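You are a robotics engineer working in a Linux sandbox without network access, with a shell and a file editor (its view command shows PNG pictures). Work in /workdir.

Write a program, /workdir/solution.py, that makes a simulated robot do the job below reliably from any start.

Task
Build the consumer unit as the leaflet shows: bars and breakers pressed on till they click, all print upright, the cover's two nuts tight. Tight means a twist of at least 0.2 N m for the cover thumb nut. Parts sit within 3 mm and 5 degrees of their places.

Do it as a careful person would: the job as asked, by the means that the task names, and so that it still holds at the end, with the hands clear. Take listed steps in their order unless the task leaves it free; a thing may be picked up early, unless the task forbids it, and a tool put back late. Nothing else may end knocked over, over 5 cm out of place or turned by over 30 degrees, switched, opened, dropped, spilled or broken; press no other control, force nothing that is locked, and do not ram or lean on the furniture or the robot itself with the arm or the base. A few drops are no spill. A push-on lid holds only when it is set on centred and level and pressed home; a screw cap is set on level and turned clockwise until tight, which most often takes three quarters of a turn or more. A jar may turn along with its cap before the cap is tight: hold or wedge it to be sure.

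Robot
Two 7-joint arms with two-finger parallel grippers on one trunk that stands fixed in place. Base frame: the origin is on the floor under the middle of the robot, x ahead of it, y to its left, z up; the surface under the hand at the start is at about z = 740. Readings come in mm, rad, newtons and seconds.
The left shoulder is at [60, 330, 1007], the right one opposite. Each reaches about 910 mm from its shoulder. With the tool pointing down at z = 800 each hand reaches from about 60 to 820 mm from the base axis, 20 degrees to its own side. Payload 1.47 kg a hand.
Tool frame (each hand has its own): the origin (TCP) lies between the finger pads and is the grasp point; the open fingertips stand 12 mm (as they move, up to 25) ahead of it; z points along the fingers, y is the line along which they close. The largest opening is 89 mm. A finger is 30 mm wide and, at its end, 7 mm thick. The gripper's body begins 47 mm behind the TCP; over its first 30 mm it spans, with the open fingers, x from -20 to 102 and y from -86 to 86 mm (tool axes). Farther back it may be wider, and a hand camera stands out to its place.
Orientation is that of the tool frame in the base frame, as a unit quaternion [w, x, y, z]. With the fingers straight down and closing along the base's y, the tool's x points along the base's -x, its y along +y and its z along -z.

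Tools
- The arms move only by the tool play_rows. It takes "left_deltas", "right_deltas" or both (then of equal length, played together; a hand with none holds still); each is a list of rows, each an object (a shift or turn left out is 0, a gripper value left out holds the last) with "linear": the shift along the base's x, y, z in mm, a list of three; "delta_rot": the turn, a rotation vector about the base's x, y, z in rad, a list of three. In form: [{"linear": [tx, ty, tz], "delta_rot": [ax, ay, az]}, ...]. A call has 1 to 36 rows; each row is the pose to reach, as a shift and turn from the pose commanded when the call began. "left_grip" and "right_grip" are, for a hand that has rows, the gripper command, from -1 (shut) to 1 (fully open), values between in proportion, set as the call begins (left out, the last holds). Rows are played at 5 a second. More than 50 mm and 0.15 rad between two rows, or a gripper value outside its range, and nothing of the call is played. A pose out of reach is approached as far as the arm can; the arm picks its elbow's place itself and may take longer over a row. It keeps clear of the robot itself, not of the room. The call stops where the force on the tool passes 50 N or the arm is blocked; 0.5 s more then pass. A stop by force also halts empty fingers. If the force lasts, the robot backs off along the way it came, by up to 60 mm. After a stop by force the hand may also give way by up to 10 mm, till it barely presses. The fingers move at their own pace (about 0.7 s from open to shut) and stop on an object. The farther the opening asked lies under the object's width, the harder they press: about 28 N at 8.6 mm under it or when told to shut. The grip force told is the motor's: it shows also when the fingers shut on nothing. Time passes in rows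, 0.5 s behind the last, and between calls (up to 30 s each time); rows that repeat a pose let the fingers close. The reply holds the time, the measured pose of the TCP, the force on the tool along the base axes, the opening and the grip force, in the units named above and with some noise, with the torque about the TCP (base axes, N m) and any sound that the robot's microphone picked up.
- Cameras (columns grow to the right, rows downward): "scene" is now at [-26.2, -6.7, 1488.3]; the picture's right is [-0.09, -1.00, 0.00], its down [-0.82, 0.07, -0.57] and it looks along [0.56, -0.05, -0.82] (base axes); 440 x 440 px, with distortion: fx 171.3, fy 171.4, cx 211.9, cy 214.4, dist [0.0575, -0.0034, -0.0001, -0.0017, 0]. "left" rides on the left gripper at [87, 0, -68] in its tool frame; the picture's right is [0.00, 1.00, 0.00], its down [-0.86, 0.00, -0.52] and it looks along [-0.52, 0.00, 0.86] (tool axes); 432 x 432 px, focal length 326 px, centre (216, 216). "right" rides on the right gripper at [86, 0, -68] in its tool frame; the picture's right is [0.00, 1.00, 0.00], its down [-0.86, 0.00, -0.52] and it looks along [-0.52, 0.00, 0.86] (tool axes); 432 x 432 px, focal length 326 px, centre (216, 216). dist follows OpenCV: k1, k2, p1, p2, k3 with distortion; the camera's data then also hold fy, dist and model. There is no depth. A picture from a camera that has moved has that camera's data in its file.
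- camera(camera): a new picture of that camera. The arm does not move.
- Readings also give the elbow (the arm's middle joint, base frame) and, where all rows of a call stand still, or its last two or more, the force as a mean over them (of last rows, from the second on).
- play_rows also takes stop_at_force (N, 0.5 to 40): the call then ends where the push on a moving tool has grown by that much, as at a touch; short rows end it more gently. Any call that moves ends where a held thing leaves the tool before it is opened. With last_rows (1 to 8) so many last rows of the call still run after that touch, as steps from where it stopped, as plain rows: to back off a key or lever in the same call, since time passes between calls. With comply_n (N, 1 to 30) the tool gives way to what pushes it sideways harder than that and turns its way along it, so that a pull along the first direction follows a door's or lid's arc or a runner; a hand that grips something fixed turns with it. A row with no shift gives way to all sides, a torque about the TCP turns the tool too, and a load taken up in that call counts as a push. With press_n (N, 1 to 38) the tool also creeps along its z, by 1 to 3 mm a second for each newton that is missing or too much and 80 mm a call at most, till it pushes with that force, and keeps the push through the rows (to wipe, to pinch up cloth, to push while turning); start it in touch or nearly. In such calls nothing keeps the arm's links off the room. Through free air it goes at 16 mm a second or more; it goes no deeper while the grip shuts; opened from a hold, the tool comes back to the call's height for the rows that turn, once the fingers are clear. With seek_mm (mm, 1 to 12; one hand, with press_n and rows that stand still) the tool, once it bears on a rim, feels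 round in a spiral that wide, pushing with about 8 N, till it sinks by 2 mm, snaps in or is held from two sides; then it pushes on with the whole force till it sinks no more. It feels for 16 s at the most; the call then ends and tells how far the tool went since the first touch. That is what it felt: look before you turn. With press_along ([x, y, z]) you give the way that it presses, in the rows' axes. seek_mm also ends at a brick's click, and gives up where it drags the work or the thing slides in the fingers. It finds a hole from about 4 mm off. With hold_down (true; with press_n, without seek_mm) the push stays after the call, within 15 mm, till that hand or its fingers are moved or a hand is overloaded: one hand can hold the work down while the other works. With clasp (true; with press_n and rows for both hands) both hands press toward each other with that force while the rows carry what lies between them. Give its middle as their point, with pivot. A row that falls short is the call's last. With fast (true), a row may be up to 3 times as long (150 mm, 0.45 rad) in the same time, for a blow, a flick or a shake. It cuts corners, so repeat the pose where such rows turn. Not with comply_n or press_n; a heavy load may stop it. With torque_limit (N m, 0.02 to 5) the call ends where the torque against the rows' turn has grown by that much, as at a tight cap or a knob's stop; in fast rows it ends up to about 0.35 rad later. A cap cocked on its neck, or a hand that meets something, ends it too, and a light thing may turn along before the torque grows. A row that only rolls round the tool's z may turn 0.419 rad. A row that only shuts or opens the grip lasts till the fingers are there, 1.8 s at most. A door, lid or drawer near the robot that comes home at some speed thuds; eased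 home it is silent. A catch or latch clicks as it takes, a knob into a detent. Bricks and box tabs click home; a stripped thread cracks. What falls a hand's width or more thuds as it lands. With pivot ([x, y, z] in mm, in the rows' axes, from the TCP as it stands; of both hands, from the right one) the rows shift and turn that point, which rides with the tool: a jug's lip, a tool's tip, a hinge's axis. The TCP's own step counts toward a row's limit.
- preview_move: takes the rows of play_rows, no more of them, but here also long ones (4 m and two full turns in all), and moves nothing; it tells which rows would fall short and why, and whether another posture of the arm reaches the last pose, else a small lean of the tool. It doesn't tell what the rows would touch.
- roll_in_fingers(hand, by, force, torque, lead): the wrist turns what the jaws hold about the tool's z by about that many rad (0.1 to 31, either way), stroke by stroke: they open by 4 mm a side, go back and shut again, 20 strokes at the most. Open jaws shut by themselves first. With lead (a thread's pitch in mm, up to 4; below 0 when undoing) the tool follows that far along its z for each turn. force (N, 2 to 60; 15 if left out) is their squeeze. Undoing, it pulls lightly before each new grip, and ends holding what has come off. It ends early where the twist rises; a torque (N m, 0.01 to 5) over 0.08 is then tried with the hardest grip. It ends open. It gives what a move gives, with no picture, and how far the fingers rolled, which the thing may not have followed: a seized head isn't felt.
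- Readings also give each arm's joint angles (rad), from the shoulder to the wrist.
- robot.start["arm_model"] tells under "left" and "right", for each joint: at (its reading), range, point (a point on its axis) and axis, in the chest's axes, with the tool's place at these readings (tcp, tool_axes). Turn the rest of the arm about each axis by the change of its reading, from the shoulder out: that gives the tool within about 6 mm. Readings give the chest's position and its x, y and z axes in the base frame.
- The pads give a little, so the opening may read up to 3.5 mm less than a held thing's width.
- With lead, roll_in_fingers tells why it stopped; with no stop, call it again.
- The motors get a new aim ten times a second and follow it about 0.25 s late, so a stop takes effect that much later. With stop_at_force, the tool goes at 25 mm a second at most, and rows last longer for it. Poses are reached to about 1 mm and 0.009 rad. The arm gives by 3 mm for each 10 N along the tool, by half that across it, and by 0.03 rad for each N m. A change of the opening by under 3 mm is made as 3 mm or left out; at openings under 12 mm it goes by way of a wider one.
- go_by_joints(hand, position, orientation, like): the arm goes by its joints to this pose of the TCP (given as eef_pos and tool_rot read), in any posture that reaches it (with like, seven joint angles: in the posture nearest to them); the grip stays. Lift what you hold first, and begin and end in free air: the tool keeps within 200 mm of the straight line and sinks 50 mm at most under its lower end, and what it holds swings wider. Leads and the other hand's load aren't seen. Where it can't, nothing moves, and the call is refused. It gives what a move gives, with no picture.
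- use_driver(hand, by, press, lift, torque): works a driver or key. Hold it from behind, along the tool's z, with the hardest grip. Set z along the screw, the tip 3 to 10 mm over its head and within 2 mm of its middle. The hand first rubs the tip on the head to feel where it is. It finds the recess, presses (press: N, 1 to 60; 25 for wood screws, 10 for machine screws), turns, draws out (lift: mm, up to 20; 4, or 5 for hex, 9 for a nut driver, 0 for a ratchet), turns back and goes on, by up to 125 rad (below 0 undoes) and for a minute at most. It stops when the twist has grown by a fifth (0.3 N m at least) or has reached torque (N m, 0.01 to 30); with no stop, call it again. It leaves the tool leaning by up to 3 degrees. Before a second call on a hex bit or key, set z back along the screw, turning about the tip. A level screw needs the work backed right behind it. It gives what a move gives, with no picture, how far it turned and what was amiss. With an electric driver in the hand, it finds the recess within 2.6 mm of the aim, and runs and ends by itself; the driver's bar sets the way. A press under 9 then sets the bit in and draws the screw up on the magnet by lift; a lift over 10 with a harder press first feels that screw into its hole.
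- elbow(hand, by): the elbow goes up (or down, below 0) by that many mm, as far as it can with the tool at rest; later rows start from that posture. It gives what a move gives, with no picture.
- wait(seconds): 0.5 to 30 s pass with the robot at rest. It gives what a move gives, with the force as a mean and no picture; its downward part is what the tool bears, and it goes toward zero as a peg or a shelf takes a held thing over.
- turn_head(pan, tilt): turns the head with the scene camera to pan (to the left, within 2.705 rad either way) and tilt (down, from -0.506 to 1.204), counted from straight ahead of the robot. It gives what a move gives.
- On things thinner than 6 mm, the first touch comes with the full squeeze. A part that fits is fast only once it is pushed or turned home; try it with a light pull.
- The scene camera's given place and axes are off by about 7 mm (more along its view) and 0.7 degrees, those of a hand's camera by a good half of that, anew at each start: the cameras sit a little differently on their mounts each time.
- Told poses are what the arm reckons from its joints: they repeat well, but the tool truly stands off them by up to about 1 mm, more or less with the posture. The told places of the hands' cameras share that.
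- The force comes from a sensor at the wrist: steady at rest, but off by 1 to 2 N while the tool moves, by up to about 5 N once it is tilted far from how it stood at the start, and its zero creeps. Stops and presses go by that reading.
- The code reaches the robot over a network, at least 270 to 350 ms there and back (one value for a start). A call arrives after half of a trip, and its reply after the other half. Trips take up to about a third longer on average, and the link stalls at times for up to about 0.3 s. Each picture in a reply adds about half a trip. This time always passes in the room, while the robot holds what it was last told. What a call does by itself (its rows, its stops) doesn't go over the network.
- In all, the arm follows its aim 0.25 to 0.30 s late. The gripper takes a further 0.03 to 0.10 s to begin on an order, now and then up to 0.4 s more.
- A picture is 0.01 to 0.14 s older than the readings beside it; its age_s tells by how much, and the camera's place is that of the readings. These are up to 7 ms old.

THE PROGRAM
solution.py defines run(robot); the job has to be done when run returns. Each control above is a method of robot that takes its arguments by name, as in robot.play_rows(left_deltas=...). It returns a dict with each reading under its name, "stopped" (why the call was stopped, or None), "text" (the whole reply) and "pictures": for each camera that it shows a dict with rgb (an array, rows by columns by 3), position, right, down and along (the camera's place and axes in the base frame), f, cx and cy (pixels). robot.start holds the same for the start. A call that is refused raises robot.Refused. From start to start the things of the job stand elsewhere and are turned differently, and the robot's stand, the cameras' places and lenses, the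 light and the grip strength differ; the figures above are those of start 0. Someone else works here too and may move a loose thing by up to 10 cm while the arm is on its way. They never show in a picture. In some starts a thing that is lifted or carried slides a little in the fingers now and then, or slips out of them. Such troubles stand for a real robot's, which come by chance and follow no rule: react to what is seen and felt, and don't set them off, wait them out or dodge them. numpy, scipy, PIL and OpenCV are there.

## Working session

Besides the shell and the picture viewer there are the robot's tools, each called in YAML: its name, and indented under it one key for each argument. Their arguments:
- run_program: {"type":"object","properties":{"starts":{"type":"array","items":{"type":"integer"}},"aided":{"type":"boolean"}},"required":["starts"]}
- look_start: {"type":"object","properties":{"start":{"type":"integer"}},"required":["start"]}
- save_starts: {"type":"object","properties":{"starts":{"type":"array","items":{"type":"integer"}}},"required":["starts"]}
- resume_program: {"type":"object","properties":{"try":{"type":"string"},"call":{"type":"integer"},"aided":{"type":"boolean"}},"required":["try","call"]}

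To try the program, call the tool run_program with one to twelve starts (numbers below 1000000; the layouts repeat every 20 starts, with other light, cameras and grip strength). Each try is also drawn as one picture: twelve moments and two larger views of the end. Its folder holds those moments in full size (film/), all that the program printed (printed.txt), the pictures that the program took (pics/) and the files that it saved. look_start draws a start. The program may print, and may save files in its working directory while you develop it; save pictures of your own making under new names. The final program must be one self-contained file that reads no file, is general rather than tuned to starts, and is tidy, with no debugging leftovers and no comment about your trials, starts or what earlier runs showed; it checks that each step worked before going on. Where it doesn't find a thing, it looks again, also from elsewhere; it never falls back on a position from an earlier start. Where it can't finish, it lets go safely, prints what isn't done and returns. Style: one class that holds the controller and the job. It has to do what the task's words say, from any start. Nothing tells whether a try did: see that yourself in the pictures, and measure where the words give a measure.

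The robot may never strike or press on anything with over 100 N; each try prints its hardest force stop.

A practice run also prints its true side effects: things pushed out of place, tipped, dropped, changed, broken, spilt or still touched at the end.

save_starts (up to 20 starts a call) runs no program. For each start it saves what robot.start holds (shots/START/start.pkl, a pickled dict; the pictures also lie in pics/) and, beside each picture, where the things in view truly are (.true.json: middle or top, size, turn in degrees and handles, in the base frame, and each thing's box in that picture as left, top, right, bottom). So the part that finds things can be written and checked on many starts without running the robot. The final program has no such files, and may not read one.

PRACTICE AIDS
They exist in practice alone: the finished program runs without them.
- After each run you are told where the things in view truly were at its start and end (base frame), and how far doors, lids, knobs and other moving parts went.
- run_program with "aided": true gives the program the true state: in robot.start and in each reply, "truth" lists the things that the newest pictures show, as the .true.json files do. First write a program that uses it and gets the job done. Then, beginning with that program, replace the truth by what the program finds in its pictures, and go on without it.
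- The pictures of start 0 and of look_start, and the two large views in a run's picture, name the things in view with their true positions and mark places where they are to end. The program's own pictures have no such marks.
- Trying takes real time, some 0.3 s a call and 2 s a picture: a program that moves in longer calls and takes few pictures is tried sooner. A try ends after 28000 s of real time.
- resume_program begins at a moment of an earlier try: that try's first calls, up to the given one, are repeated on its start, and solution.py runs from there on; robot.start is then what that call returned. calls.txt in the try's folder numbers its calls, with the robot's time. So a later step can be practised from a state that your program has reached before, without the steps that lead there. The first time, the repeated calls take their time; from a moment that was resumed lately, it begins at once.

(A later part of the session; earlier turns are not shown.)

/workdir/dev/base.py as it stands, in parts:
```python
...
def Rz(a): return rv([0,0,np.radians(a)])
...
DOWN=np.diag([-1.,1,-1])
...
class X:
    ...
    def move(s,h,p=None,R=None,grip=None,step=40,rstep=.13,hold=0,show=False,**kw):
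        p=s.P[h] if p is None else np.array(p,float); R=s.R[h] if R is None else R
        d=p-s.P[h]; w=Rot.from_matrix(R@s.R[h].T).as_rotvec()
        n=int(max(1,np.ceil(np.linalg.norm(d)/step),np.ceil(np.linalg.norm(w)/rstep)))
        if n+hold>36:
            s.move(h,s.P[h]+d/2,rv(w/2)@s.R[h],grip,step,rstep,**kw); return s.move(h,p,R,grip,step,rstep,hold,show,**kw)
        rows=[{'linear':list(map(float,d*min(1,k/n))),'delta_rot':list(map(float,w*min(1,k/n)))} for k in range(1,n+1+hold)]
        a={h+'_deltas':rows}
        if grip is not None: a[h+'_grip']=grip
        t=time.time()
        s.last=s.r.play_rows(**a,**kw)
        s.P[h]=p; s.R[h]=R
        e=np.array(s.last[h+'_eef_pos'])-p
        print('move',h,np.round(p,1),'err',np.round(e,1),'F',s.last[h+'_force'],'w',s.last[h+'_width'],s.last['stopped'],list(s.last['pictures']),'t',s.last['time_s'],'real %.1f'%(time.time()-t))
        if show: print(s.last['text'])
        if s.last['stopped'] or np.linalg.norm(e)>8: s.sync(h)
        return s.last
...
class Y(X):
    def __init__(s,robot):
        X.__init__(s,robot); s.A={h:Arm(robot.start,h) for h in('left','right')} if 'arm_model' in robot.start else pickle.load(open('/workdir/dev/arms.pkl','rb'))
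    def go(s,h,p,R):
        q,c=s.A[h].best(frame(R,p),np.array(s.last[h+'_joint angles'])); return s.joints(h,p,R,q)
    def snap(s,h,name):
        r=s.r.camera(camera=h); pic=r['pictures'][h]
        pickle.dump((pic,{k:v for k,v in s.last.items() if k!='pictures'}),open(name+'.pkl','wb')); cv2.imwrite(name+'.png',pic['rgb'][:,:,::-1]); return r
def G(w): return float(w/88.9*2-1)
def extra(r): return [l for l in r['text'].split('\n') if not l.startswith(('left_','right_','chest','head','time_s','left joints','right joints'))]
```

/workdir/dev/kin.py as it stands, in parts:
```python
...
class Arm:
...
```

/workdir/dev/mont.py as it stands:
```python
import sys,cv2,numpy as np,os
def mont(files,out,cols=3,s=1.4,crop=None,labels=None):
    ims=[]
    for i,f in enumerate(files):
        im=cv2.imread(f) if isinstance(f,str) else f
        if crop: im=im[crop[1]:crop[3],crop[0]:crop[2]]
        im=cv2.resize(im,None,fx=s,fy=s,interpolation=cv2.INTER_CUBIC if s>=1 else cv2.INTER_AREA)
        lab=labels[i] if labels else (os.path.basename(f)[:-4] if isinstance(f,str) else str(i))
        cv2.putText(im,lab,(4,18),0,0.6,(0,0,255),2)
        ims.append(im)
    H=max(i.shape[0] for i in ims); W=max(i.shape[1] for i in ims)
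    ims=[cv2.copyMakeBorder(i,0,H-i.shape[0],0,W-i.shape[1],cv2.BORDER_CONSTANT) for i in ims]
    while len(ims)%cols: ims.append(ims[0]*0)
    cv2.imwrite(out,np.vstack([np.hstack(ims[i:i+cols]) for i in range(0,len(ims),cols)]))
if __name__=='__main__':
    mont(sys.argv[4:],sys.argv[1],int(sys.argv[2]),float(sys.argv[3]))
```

View /workdir/v/a.png

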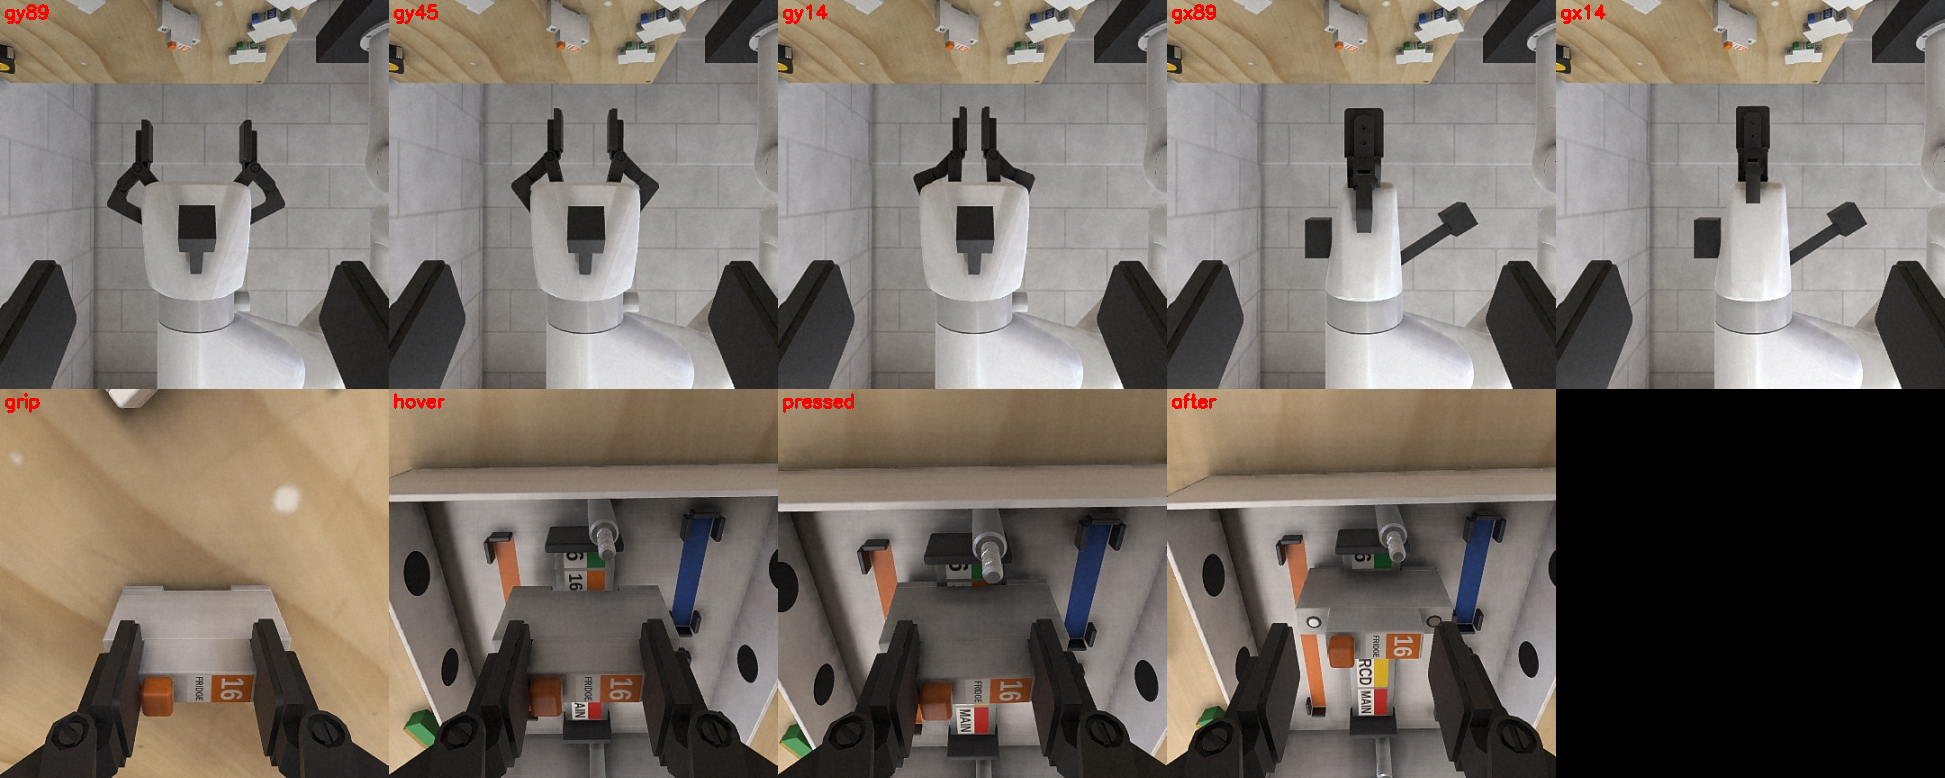

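```bash
cd /workdir; sed -n 18,26p runs/006_start17/calls.txt; python3 -c "
import sys; sys.path.insert(0,'dev')
" ; sed -i "s/        if s.last\['stopped'\] or np.linalg.norm(e)>8: s.sync(h)/        if s.last['stopped']: s.sync(h)/; s#else pickle.load(open('/workdir/dev/arms.pkl','rb'))#else {h:Arm(pickle.load(open('/workdir/shots/0/start.pkl','rb')),h) for h in('left','right')}#" dev/base.py
cat > dev/e5.py <<'EOF'
def run(robot):
    x=Y(robot); print(robot.start.keys())
    Rb=Rz(-90); seat=np.array([515,-100,740])+Rb@[-54,-8,7.5]
    tg=np.array([-7.,0,44+1+24.3])
    x.P['left']=seat+Rb@tg+[0,0,20]+Rb@[1.5,0,0]; x.R['left']=Rb@DOWN
    import io,contextlib
    def at(dx,dy,z,**kw):
        with contextlib.redirect_stdout(io.StringIO()):
            r=x.move('left',seat+Rb@(tg+[dx,dy,z]),hold=3,**kw)
        print((dx,dy,z),'pos',np.round(Rb.T@(r['left_eef_pos']-seat)-tg,1),'F',np.round(Rb.T@r['left_force'],1),'T',np.round(Rb.T@r['left_wrist_torque'],2),extra(r),r['stopped'])
    for z in (14,11,9,8): at(2,0,z)
    for d in ((0,0),(-2,0),(0,0),(0,1),(0,-1),(0,-2),(0,-1)): at(*d,8)
    for z in (7,6,5,4,3,2,1,0,-2,-4,-6,-9,-12,-15): at(0,-1,z)
    r=x.snap('left','pressed'); print([t for t in r['truth'] if 'fridge' in t['name'] or 'base' in t['name']])
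    for z in (0,2,4,6,8): at(0,-1,z)
    r=x.snap('left','pulled'); print([t for t in r['truth'] if 'fridge' in t['name'] or 'base' in t['name']])
EOF
cat dev/base.py dev/kin.py dev/e5.py > solution.py
```

```text
18 31.9 s go_by_joints
19 33.4 s play_rows
20 35.1 s go_by_joints
21 37.3 s play_rows
22 39.6 s play_rows
23 40.0 s camera
24 42.0 s play_rows
25 48.0 s go_by_joints
26 50.7 s play_rows
```

resume_program:
  try: "006_start17"
  call: 26
  aided: true

```text
start 17: the program ran to its end; ended at 104 s after 32 calls; force stops 0; side effects: fb fridge is still touched; picture: runs/007_start17/film.png
truly, at the start (base frame, mm): consumer unit base middle [515.0, -100.0, 776.0], turned -90.0 degrees; consumer unit cover middle [469.0, -420.0, 750.0], turned 94.0 degrees; neutral terminal bar middle [327.0, 100.0, 747.0], turned -92.0 degrees; earth terminal bar middle [368.0, -223.0, 747.0], turned -70.0 degrees; insulated busbar middle [343.0, -38.0, 746.0], turned -102.0 degrees; main switch module middle [401.0, 145.0, 758.0], turned -89.0 degrees; earth leakage module middle [618.0, 169.0, 758.0], turned -138.0 degrees; hob breaker module middle [268.0, 100.0, 749.0], turned 160.0 degrees; oven breaker module middle [291.0, 205.0, 749.0], turned 113.0 degrees; socket breaker module middle [318.0, 291.0, 749.0], turned -56.0 degrees; fridge breaker module middle [480.0, 267.0, 775.0], turned 52.0 degrees; light breaker module middle [339.0, 396.0, 749.0], turned -80.0 degrees; cover thumb nut middle [681.0, -157.0, 748.0], turned -99.0 degrees; cover thumb nut middle [663.0, 6.0, 748.0], turned -10.0 degrees; leaflet middle [838.0, -147.0, 873.0], turned -84.0 degrees
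truly, at the end (base frame, mm): consumer unit base middle [513.0, -96.0, 779.0], turned -90.0 degrees; consumer unit cover middle [469.0, -420.0, 750.0], turned 94.0 degrees; neutral terminal bar middle [327.0, 100.0, 747.0], turned -92.0 degrees; earth terminal bar middle [368.0, -223.0, 747.0], turned -70.0 degrees; insulated busbar middle [343.0, -38.0, 746.0], turned -102.0 degrees; main switch module middle [401.0, 145.0, 758.0], turned -89.0 degrees; earth leakage module middle [618.0, 169.0, 758.0], turned -138.0 degrees; hob breaker module middle [268.0, 100.0, 749.0], turned 160.0 degrees; oven breaker module middle [291.0, 205.0, 749.0], turned 113.0 degrees; socket breaker module middle [318.0, 291.0, 749.0], turned -56.0 degrees; fridge breaker module middle [505.0, -45.0, 788.0], turned -90.0 degrees; light breaker module middle [339.0, 396.0, 749.0], turned -80.0 degrees; cover thumb nut middle [681.0, -157.0, 748.0], turned -99.0 degrees; leaflet middle [838.0, -147.0, 873.0], turned -84.0 degrees
06 -0.07  0.01] [] None
(0, 1, 8) pos [0.  0.5 7.8] F [ 0.2  0.3 -1.4] T [-0.05  0.03  0.01] [] None
(0, -1, 8) pos [-0.2 -1.2  8.2] F [-0.2 -0.7 -1.2] T [ 0.1  -0.02  0.01] [] None
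(0, -2, 8) pos [-0.4 -2.2  7.9] F [-0.2 -0.6 -1.4] T [ 0.09 -0.02  0.01] [] None
(0, -1, 8) pos [-0.2 -1.1  8.5] F [-0.1 -0.1 -1.6] T [ 0.02 -0.02  0.02] [] None
(0, -1, 7) pos [-0.6 -1.1  7.3] F [-1.3 -0.5 -0.4] T [ 0.08 -0.04  0.14] [] None
(0, -1, 6) pos [-0.3 -1.   6.9] F [-2.7 -0.5  1.1] T [0.03 0.13 0.13] [] None
(0, -1, 5) pos [-0.6 -0.9  6.7] F [-1.3 -0.4  1.7] T [0.07 0.04 0.15] [] None
(0, -1, 4) pos [-0.2 -1.   5.9] F [-2.1 -0.5  3.2] T [-0.02  0.13  0.14] [] None
(0, -1, 3) pos [-0.4 -0.9  5.8] F [-1.6 -0.9  3.9] T [-0.04  0.08  0.16] [] None
(0, -1, 2) pos [-0.2 -0.8  5.4] F [-2.8 -1.1  5.8] T [-0.16  0.18  0.17] [] None
(0, -1, 1) pos [-0.6 -0.6  5.2] F [-2.9 -2.1  7.8] T [-0.12  0.13  0.19] [] None
(0, -1, 0) pos [-0.4 -0.4  4.9] F [-4.4 -3.   9.5] T [-0.16  0.24  0.17] [] None
(0, -1, -2) pos [-0.6 -0.5  4.7] F [-3.8 -2.5 11.4] T [-0.2   0.2   0.18] [] None
(0, -1, -4) pos [-0.4  0.   4. ] F [-4.4 -3.1 13.3] T [-0.26  0.22  0.16] [] None
(0, -1, -6) pos [-0.3  0.1  3.7] F [-5.2 -4.  16.3] T [-0.32  0.24  0.15] [] None
(0, -1, -9) pos [1.  0.2 2.8] F [-5.  -5.4 18.7] T [-0.27  0.24  0.09] [] None
(0, -1, -12) pos [2.5 0.5 2.1] F [-4.1 -4.7 20.6] T [-0.37  0.15  0.06] [] None
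(0, -1, -15) pos [ 3.4  0.5 -0. ] F [-4.5 -6.4 22.5] T [-0.18 -0.03 -0.07] ['heard: snap'] None
[{'name': 'consumer unit base', 'centre': [515.0, -100.0, 776.0], 'size': [236.0, 200.0, 73.0], 'yaw': -90.0, 'tilt': 0, 'foot_top_z': [740.0, 813.0]}, {'name': 'fridge breaker module', 'centre': [508.0, -48.0, 783.0], 'size': [18.0, 80.0, 70.0], 'yaw': -90.0, 'tilt': 4, 'foot_top_z': [747.0, 819.0]}]
(0, -1, 0) pos [ 2.2 -0.5 -0.2] F [ 2.7  2.1 -2.5] T [ 0.66 -0.25  0.23] [] None
(0, -1, 2) pos [ 1.6 -1.2  0.1] F [ 2.2  0.9 -3.5] T [ 0.23 -0.22  0.12] [] None
(0, -1, 4) pos [ 0.1 -1.8  0.1] F [ 1.3 -1.1 -8.5] T [ 0.09 -0.21  0.07] [] None
(0, -1, 6) pos [-0.6 -1.3  2.5] F [ -0.3   0.3 -11.7] T [0.16 0.07 0.  ] [] None
(0, -1, 8) pos [-0.1 -1.6  4.8] F [ -1.4  -0.4 -11.3] T [-0.21  0.08 -0.1 ] [] None
[{'name': 'consumer unit base', 'centre': [513.0, -96.0, 779.0], 'size': [236.0, 200.0, 73.0], 'yaw': -90.0, 'tilt': 1, 'foot_top_z': [740.0, 819.0]}, {'name': 'fridge breaker module', 'centre': [505.0, -44.0, 788.0], 'size': [18.0, 80.0, 70.0], 'yaw': -90.0, 'tilt': 5, 'foot_top_z': [752.0, 824.0]}]
```

```bash
cd /workdir; head -12 runs/007_start17/printed.txt | cut -c1-220;  python3 dev/mont.py v/a.png 3 1.4 runs/006_start17/hover.png runs/007_start17/{pressed,pulled}.png
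```

```text
dict_keys(['stopped', 'text', 'time_s', 'left_eef_pos', 'left_tool_rot', 'left_force', 'left_mean force', 'left_wrist_torque', 'left_width', 'left_grip_force', 'left_joint angles', 'left_elbow', 'right_eef_pos', 'right_t
(2, 0, 14) pos [ 1.6  0.3 13.8] F [-0.1  0.3 -1.4] T [-0.05 -0.01  0.01] [] None
(2, 0, 11) pos [ 1.9 -0.5 11.3] F [ 0.2  0.2 -1.3] T [-0.03  0.04  0.01] [] None
(2, 0, 9) pos [ 1.9 -0.2  9. ] F [-0.2 -0.3 -1.6] T [ 0.05 -0.02  0.01] [] None
(2, 0, 8) pos [ 2.  -0.4  7.7] F [-0.2 -0.1 -1.5] T [ 0.01 -0.03  0.03] [] None
(0, 0, 8) pos [ 0.  -0.2  8.4] F [ 0.1 -0.1 -1.5] T [0.02 0.02 0.02] [] None
(-2, 0, 8) pos [-2.2  0.   7.5] F [-0.1  0.1 -1.7] T [-0.02 -0.01  0.  ] [] None
(0, 0, 8) pos [-0.2 -0.1  7.9] F [-0.5 -0.3 -1.5] T [ 0.06 -0.07  0.01] [] None
(0, 1, 8) pos [0.  0.5 7.8] F [ 0.2  0.3 -1.4] T [-0.05  0.03  0.01] [] None
(0, -1, 8) pos [-0.2 -1.2  8.2] F [-0.2 -0.7 -1.2] T [ 0.1  -0.02  0.01] [] None
(0, -2, 8) pos [-0.4 -2.2  7.9] F [-0.2 -0.6 -1.4] T [ 0.09 -0.02  0.01] [] None
(0, -1, 8) pos [-0.2 -1.1  8.5] F [-0.1 -0.1 -1.6] T [ 0.02 -0.02  0.02] [] None
```

View /workdir/v/a.png

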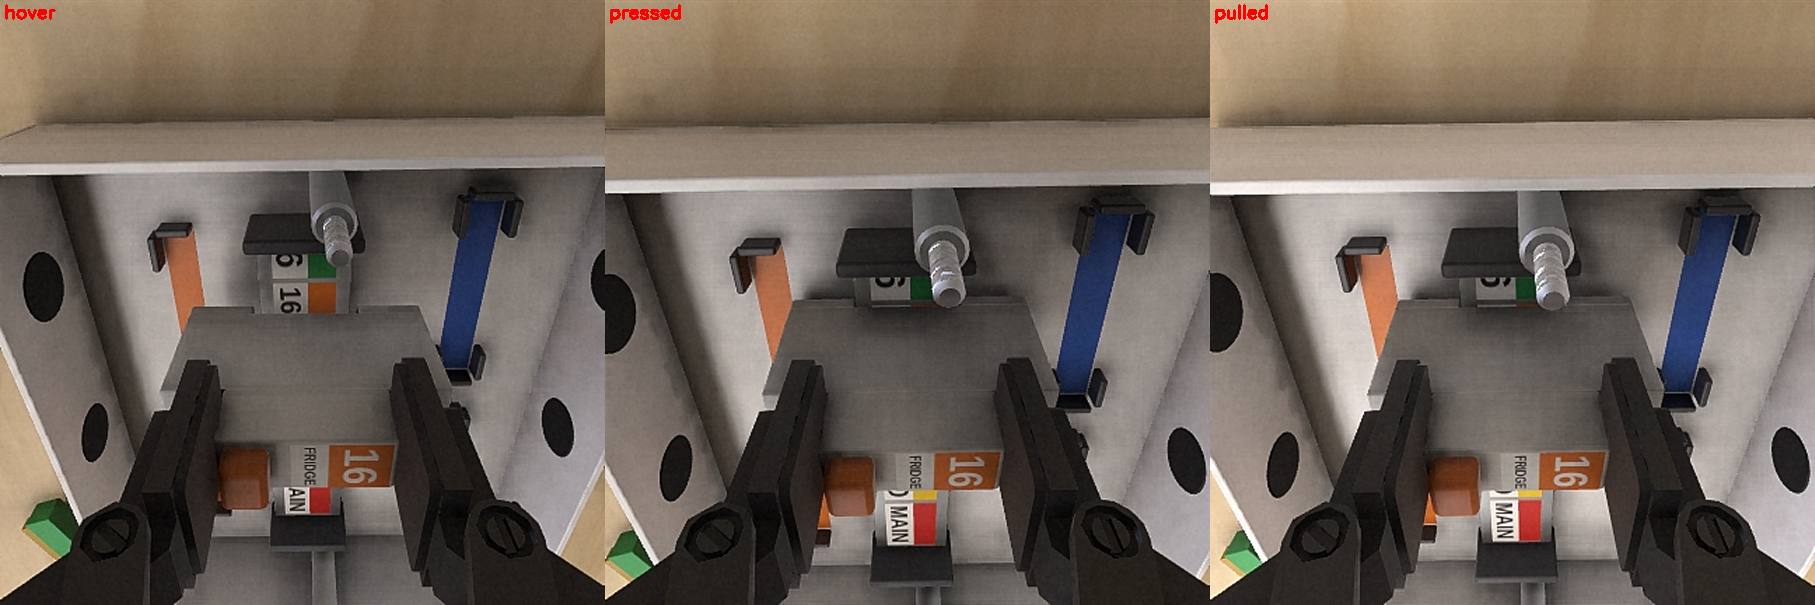

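```bash
cd /workdir
cat > dev/e6.py <<'EOF'
def run(robot):
    x=Y(robot); h='right'
    def tr(r,*names): print([(t['name'],t['centre'],t['yaw'],t['tilt'],t['foot_top_z'],{k:v for k,v in t.items() if k not in('name','centre','yaw','tilt','foot_top_z','size','box')}) for t in r['truth'] if any(n in t['name'] for n in names)])
    x.go('left',[300,400,1000],DOWN)
    Rc=Rz(93.6); pc=np.array([469,-420.5,740]); tg=np.array([0,42,29.5])
    x.move(h,grip=G(26))
    x.go(h,pc+Rc@tg+[0,0,50],Rc@DOWN)
    x.move(h,pc+Rc@tg,step=15,hold=2)
    x.move(h,grip=-1,hold=4); x.snap(h,'grip')
    r=x.move(h,x.P[h]+[0,0,110],step=20,hold=3); print(r['right_wrist_torque']); tr(x.snap(h,'lift'),'cover')
    Rb=Rz(-90); seat=np.array([515,-100,740+54])
    x.go(h,seat+Rb@tg+[0,0,60],Rb@DOWN)
    x.move(h,seat+Rb@tg+[0,0,26],step=15,hold=2); tr(x.snap(h,'hover'),'cover')
    for z in (20,17,14,10,6,3,0,-2):
        r=x.move(h,seat+Rb@tg+[0,0,z],hold=2); print('    z',z,r['right_wrist_torque'],extra(r))
    x.move(h,seat+Rb@tg); x.move(h,grip=G(26),hold=2); x.move(h,x.P[h]+[0,0,80]); tr(x.snap(h,'covered'),'cover','base')
    pn=np.array([681,-157,740.])
    x.move(h,grip=G(40))
    x.go(h,pn+[0,0,120],DOWN); x.snap(h,'nut0')
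    x.move(h,pn+[0,0,8+25],step=15,hold=2); x.move(h,grip=-1,hold=4); x.snap(h,'nut1')
    x.move(h,pn+[0,0,140])
    st=np.array([515,-201,740+73.])
    x.go(h,st+[0,0,33+30],DOWN); x.move(h,st+[0,0,33+4],step=10,hold=2); tr(x.snap(h,'nut2'),'nut')
    for z in (2,0,-2,-4,-6,-8):
        r=x.move(h,st+[0,0,33+z],hold=2); print('    z',z,r['right_wrist_torque'],extra(r))
        if r['right_force'][2]>5: break
    tr(x.snap(h,'nut3'),'nut')
    for i in range(3):
        r=robot.roll_in_fingers(hand=h,by=31,lead=1.5,torque=.35,force=20); x.last=r
        print(r['text']); tr(x.snap(h,'nut4%d'%i),'nut','base')
EOF
cat dev/base.py dev/kin.py dev/e6.py > solution.py
```

```text
(no output)
```

run_program:
  starts: [17]
  aided: true

```text
start 17: the program ran to its end; ended at 229 s after 46 calls; force stops 0; side effects: none; picture: runs/008_start17/film.png
truly, at the start (base frame, mm): consumer unit base middle [515.0, -100.0, 776.0], turned -90.0 degrees; consumer unit cover middle [469.0, -420.0, 750.0], turned 94.0 degrees; neutral terminal bar middle [327.0, 100.0, 747.0], turned -92.0 degrees; earth terminal bar middle [368.0, -223.0, 747.0], turned -70.0 degrees; insulated busbar middle [343.0, -38.0, 746.0], turned -102.0 degrees; main switch module middle [401.0, 145.0, 758.0], turned -89.0 degrees; earth leakage module middle [618.0, 169.0, 758.0], turned -138.0 degrees; hob breaker module middle [268.0, 100.0, 749.0], turned 160.0 degrees; oven breaker module middle [291.0, 205.0, 749.0], turned 113.0 degrees; socket breaker module middle [318.0, 291.0, 749.0], turned -56.0 degrees; fridge breaker module middle [480.0, 267.0, 775.0], turned 52.0 degrees; light breaker module middle [339.0, 396.0, 749.0], turned -80.0 degrees; cover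 thumb nut middle [681.0, -157.0, 748.0], turned -99.0 degrees; cover thumb nut middle [663.0, 6.0, 748.0], turned -10.0 degrees; leaflet middle [838.0, -147.0, 873.0], turned -84.0 degrees
truly, at the end (base frame, mm): consumer unit base middle [515.0, -101.0, 776.0], turned -90.0 degrees; consumer unit cover middle [515.0, -101.0, 804.0], turned -90.0 degrees; neutral terminal bar middle [327.0, 100.0, 747.0], turned -92.0 degrees; earth terminal bar middle [368.0, -223.0, 747.0], turned -70.0 degrees; insulated busbar middle [343.0, -38.0, 746.0], turned -102.0 degrees; main switch module middle [401.0, 145.0, 758.0], turned -89.0 degrees; earth leakage module middle [618.0, 169.0, 758.0], turned -138.0 degrees; hob breaker module middle [268.0, 100.0, 749.0], turned 160.0 degrees; oven breaker module middle [291.0, 205.0, 749.0], turned 113.0 degrees; socket breaker module middle [318.0, 291.0, 749.0], turned -56.0 degrees; fridge breaker module middle [480.0, 267.0, 775.0], turned 52.0 degrees; light breaker module middle [339.0, 396.0, 749.0], turned -80.0 degrees; cover thumb nut middle [515.0, -202.0, 805.0], turned -157.0 degrees; cover thumb nut middle [663.0, 6.0, 748.0], turned -10.0 degrees; leaflet middle [838.0, -147.0, 873.0], turned -84.0 degrees
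pan, tilt: [-0.066, 0.976]
fingers rolled: 21.118
strokes: 7
[('consumer unit base', [515.0, -101.0, 776.0], -90.0, 0, [740.0, 813.0], {}), ('cover thumb nut', [515.0, -202.0, 808.0], 127.0, 0, [800.0, 816.0], {}), ('cover thumb nut', [663.0, 6.0, 748.0], -10.0, 0, [740.0, 756.0], {})]
time_s: 193.3
left_eef_pos: [300.2, 400.1, 1000.2]
left_tool_rot: [0.001, -0.001, 1.0, 0.0]
left_force: [-0.2, 0.1, -0.7]
left_mean force: [-0.09, -0.08, -0.52]
left_wrist_torque: [-0.01, -0.04, 0.01]
left_width: 88.7
left_grip_force: 0.1
left_joint angles: [0.939, -1.276, -0.723, 2.536, -0.698, 1.74, -2.592]
left_elbow: [-70.9, 567.0, 1130.1]
right_eef_pos: [515.5, -201.7, 833.0]
right_tool_rot: [0.002, -0.343, 0.939, 0.002]
right_force: [-0.1, -0.3, 0.4]
right_mean force: [-0.04, -0.09, 0.41]
right_wrist_torque: [0.03, -0.01, 0.0]
right_width: 39.1
right_grip_force: 0.1
right_joint angles: [0.414, 0.204, -0.143, 2.211, 0.049, 0.724, 2.679]
right_elbow: [163.9, -292.0, 1283.1]
chest position: [0.1, 0.0, 1007.0]
chest axes: [[1.0, 0.0, 0.0], [0.0, 1.0, 0.0], [0.0, 0.0, 1.0]]
head pan, tilt: [-0.066, 0.976]
fingers rolled: 15.882
strokes: 6
[('consumer unit base', [515.0, -101.0, 776.0], -90.0, 0, [740.0, 813.0], {}), ('cover thumb nut', [515.0, -202.0, 805.0], -65.0, 0, [797.0, 813.0], {}), ('cover thumb nut', [663.0, 6.0, 748.0], -10.0, 0, [740.0, 756.0], {})]
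time_s: 228.3
left_eef_pos: [300.2, 400.1, 1000.1]
left_tool_rot: [0.001, -0.001, 1.0, 0.0]
left_force: [-0.1, -0.1, -0.6]
left_mean force: [-0.13, -0.06, -0.55]
left_wrist_torque: [0.02, -0.03, 0.02]
left_width: 88.7
left_grip_force: 0.2
left_joint angles: [0.939, -1.276, -0.723, 2.536, -0.698, 1.74, -2.592]
left_elbow: [-70.9, 567.0, 1130.1]
right_eef_pos: [515.6, -202.3, 833.2]
right_tool_rot: [0.0, 0.717, -0.697, -0.001]
right_force: [0.0, 0.0, 0.2]
right_mean force: [0.03, 0.14, 0.21]
right_wrist_torque: [-0.02, 0.0, -0.01]
right_width: 38.8
right_grip_force: 0.1
right_joint angles: [0.325, 0.204, -0.054, 2.206, 0.019, 0.731, 1.801]
right_elbow: [166.0, -297.0, 1283.1]
chest position: [0.1, 0.0, 1007.0]
chest axes: [[1.0, 0.0, 0.0], [0.0, 1.0, 0.0], [0.0, 0.0, 1.0]]
head pan, tilt: [-0.066, 0.976]
fingers rolled: 1.955
strokes: 4
stopped: the twist at the wrist rose to the torque asked for
[('consumer unit base', [515.0, -101.0, 776.0], -90.0, 0, [740.0, 813.0], {}), ('cover thumb nut', [515.0, -202.0, 805.0], -157.0, 0, [797.0, 813.0], {}), ('cover thumb nut', [663.0, 6.0, 748.0], -10.0, 0, [740.0, 756.0], {})]
```

```bash
cd /workdir; D=runs/008_start17; grep -v "^left_\|^right_[tfmwgje]\|^chest\|^head" $D/printed.txt | cut -c1-230 | head -62; python3 dev/mont.py v/a.png 4 1.1 $D/{grip,lift,hover,covered,nut0,nut1,nut2,nut42}.png
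```

```text
joints left [ 300  400 1000] [299.9, 400.2, 999.8] [0.939, -1.279, -0.723, 2.538, -0.698, 1.74, -2.592] None
move right [ 567.1 -204.3  988.7] err [0.  0.1 0.1] F [0.0, 0.0, -0.1] w 25.6 None [] t 3.8 real 1.0
joints right [ 427.1 -423.1  819.5] [426.7, -422.8, 819.4] [-0.197, -0.035, -0.052, 2.562, 0.0, 0.616, 1.258] None
move right [ 427.1 -423.1  769.5] err [ 0.1  0.2 -0.4] F [0.3, -0.2, 0.2] w 25.6 None [] t 11.2 real 1.5
move right [ 427.1 -423.1  769.5] err [-0.1  0.2 -0.2] F [-0.5, -0.2, 0.6] w 12.0 None [] t 13.3 real 2.0
move right [ 427.1 -423.1  879.5] err [-0.5 -0.1  0.4] F [0.3, 0.0, -3.1] w 12.0 None [] t 16.6 real 3.4
[-0.01, 0.18, 0.0]
[('consumer unit cover', [468.0, -420.0, 861.0], 94.0, 0, [850.0, 872.0], {}), ('cover thumb nut', [681.0, -157.0, 748.0], -99.0, 0, [740.0, 756.0], {}), ('cover thumb nut', [663.0, 6.0, 748.0], -10.0, 0, [740.0, 756.0], {})]
joints right [ 557.  -100.   883.5] [557.2, -100.4, 883.9] [0.368, 0.339, 0.072, 1.852, -0.03, 0.949, -1.119] None
move right [ 557.  -100.   849.5] err [ 0.  -0.2  0.2] F [-0.2, 0.2, -2.7] w 12.0 None [] t 22.8 real 2.2
[('consumer unit cover', [515.0, -100.0, 830.0], -90.0, 0, [819.0, 842.0], {}), ('cover thumb nut', [681.0, -157.0, 748.0], -99.0, 0, [740.0, 756.0], {}), ('cover thumb nut', [663.0, 6.0, 748.0], -10.0, 0, [740.0, 756.0], {})]
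move right [ 557.  -100.   843.5] err [-0.4  0.2 -0.4] F [0.1, -0.4, -3.0] w 12.0 None [] t 24.8 real 1.9
    z 20 [0.05, -0.13, 0.0] []
move right [ 557.  -100.   840.5] err [-0.2  0.3 -0.4] F [-0.1, -0.3, -2.6] w 12.0 None [] t 26.4 real 1.8
    z 17 [0.05, -0.15, 0.0] []
move right [ 557.  -100.   837.5] err [-0.1  0.2 -0.5] F [-0.2, -0.3, -2.9] w 12.0 None [] t 27.9 real 1.7
    z 14 [0.04, -0.19, 0.0] []
move right [ 557.  -100.   833.5] err [0.2 0.1 0.3] F [0.0, -0.1, -2.7] w 12.0 None [] t 29.4 real 1.8
    z 10 [0.01, -0.14, 0.0] []
move right [ 557.  -100.   829.5] err [ 0.3 -0.   0.3] F [0.3, -0.2, -2.9] w 12.0 None [] t 30.9 real 1.5
    z 6 [0.02, -0.11, 0.0] []
move right [ 557.  -100.   826.5] err [ 0.5 -0.2  0.5] F [-0.1, -0.1, -2.9] w 12.0 None [] t 32.5 real 1.4
    z 3 [0.02, -0.16, 0.0] []
move right [ 557.  -100.   823.5] err [ 0.6 -0.   0.3] F [0.1, 0.0, -2.9] w 12.0 None [] t 34.0 real 1.7
    z 0 [0.01, -0.15, 0.0] []
move right [ 557.  -100.   821.5] err [0.2 0.3 2. ] F [-0.1, -0.2, 2.2] w 12.0 None [] t 35.6 real 2.6
    z -2 [-0.18, 0.03, -0.05] []
move right [ 557.  -100.   823.5] err [-0.3 -0.   0.1] F [0.3, -0.1, -1.2] w 12.0 None [] t 36.8 real 2.4
move right [ 557.  -100.   823.5] err [-0.2 -0.   0. ] F [0.2, 0.0, 0.3] w 25.6 None [] t 38.5 real 1.5
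move right [ 557.  -100.   903.5] err [-0.5 -0.4  0.1] F [-0.2, 0.0, -0.4] w 25.6 None [] t 39.9 real 0.8
[('consumer unit base', [515.0, -100.0, 776.0], -90.0, 0, [740.0, 813.0], {}), ('consumer unit cover', [515.0, -100.0, 804.0], -90.0, 0, [794.0, 815.0], {}), ('cover thumb nut', [681.0, -157.0, 748.0], -99.0, 0, [740.0, 756.0], {}
move right [ 557.  -100.   903.5] err [-0.1 -0.1  0.4] F [0.3, -0.1, 0.1] w 39.5 None [] t 41.8 real 0.8
joints right [ 681. -157.  860.] [680.7, -157.1, 859.8] [-0.11, 0.778, 0.564, 1.34, -0.428, 1.141, -2.641] None
move right [ 681. -157.  773.] err [ 0.1 -0.2  0.2] F [0.5, 0.0, 0.1] w 39.5 None [] t 47.7 real 1.6
move right [ 681. -157.  773.] err [ 0.  -0.1  0.4] F [0.4, 0.1, 0.2] w 26.4 None [] t 49.8 real 1.9
move right [ 681. -157.  880.] err [ 0.1 -0.1  0.5] F [0.1, -0.2, -0.2] w 26.4 None [] t 52.1 real 2.1
joints right [ 515. -201.  876.] [515.2, -201.2, 876.0] [-0.583, 0.195, 0.885, 2.164, -0.201, 0.862, -2.719] None
move right [ 515. -201.  850.] err [-0.2 -0.1 -0.3] F [0.3, 0.0, -0.2] w 26.4 None [] t 56.2 real 2.1
[('cover thumb nut', [515.0, -201.0, 825.0], -99.0, 0, [817.0, 833.0], {}), ('cover thumb nut', [663.0, 6.0, 748.0], -10.0, 0, [740.0, 756.0], {})]
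move right [ 515. -201.  848.] err [-0.1 -0.2 -0.4] F [0.4, 0.2, 0.1] w 26.4 None [] t 58.5 real 1.8
    z 2 [-0.03, 0.05, 0.0] []
move right [ 515. -201.  846.] err [ 0.  -0.4  0.3] F [0.3, 0.3, -0.3] w 26.4 None [] t 60.0 real 1.5
    z 0 [-0.05, 0.05, 0.0] []
move right [ 515. -201.  844.] err [ 0.2  0.1 -0.3] F [0.0, -0.1, -0.1] w 26.4 None [] t 61.5 real 1.5
    z -2 [0.02, 0.0, 0.0] []
move right [ 515. -201.  842.] err [0.2 0.  0.3] F [-0.2, -0.1, -0.2] w 26.4 None [] t 63.1 real 1.7
    z -4 [0.01, -0.03, 0.0] []
move right [ 515. -201.  840.] err [ 0.3 -0.2 -0.2] F [0.1, -0.1, -0.1] w 26.4 None [] t 64.7 real 2.0
    z -6 [0.02, 0.02, 0.0] []
move right [ 515. -201.  838.] err [ 0.1 -0.1 -0.1] F [0.1, 0.1, -0.2] w 26.4 None [] t 66.2 real 2.3
    z -8 [-0.02, 0.01, 0.01] []
[('cover thumb nut', [515.0, -201.0, 813.0], -100.0, 2, [804.0, 821.0], {}), ('cover thumb nut', [663.0, 6.0, 748.0], -10.0, 0, [740.0, 756.0], {})]
time_s: 131.6
fingers rolled: 21.118
strokes: 7
[('consumer unit base', [515.0, -101.0, 776.0], -90.0, 0, [740.0, 813.0], {}), ('cover thumb nut', [515.0, -202.0, 808.0], 127.0, 0, [800.0, 816.0], {}), ('cover thumb nut', [663.0, 6.0, 748.0], -10.0, 0, [740.0, 756.0], {})]
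time_s: 193.3
fingers rolled: 15.882
strokes: 6
[('consumer unit base', [515.0, -101.0, 776.0], -90.0, 0, [740.0, 813.0], {}), ('cover thumb nut', [515.0, -202.0, 805.0], -65.0, 0, [797.0, 813.0], {}), ('cover thumb nut', [663.0, 6.0, 748.0], -10.0, 0, [740.0, 756.0], {})]
time_s: 228.3
fingers rolled: 1.955
```

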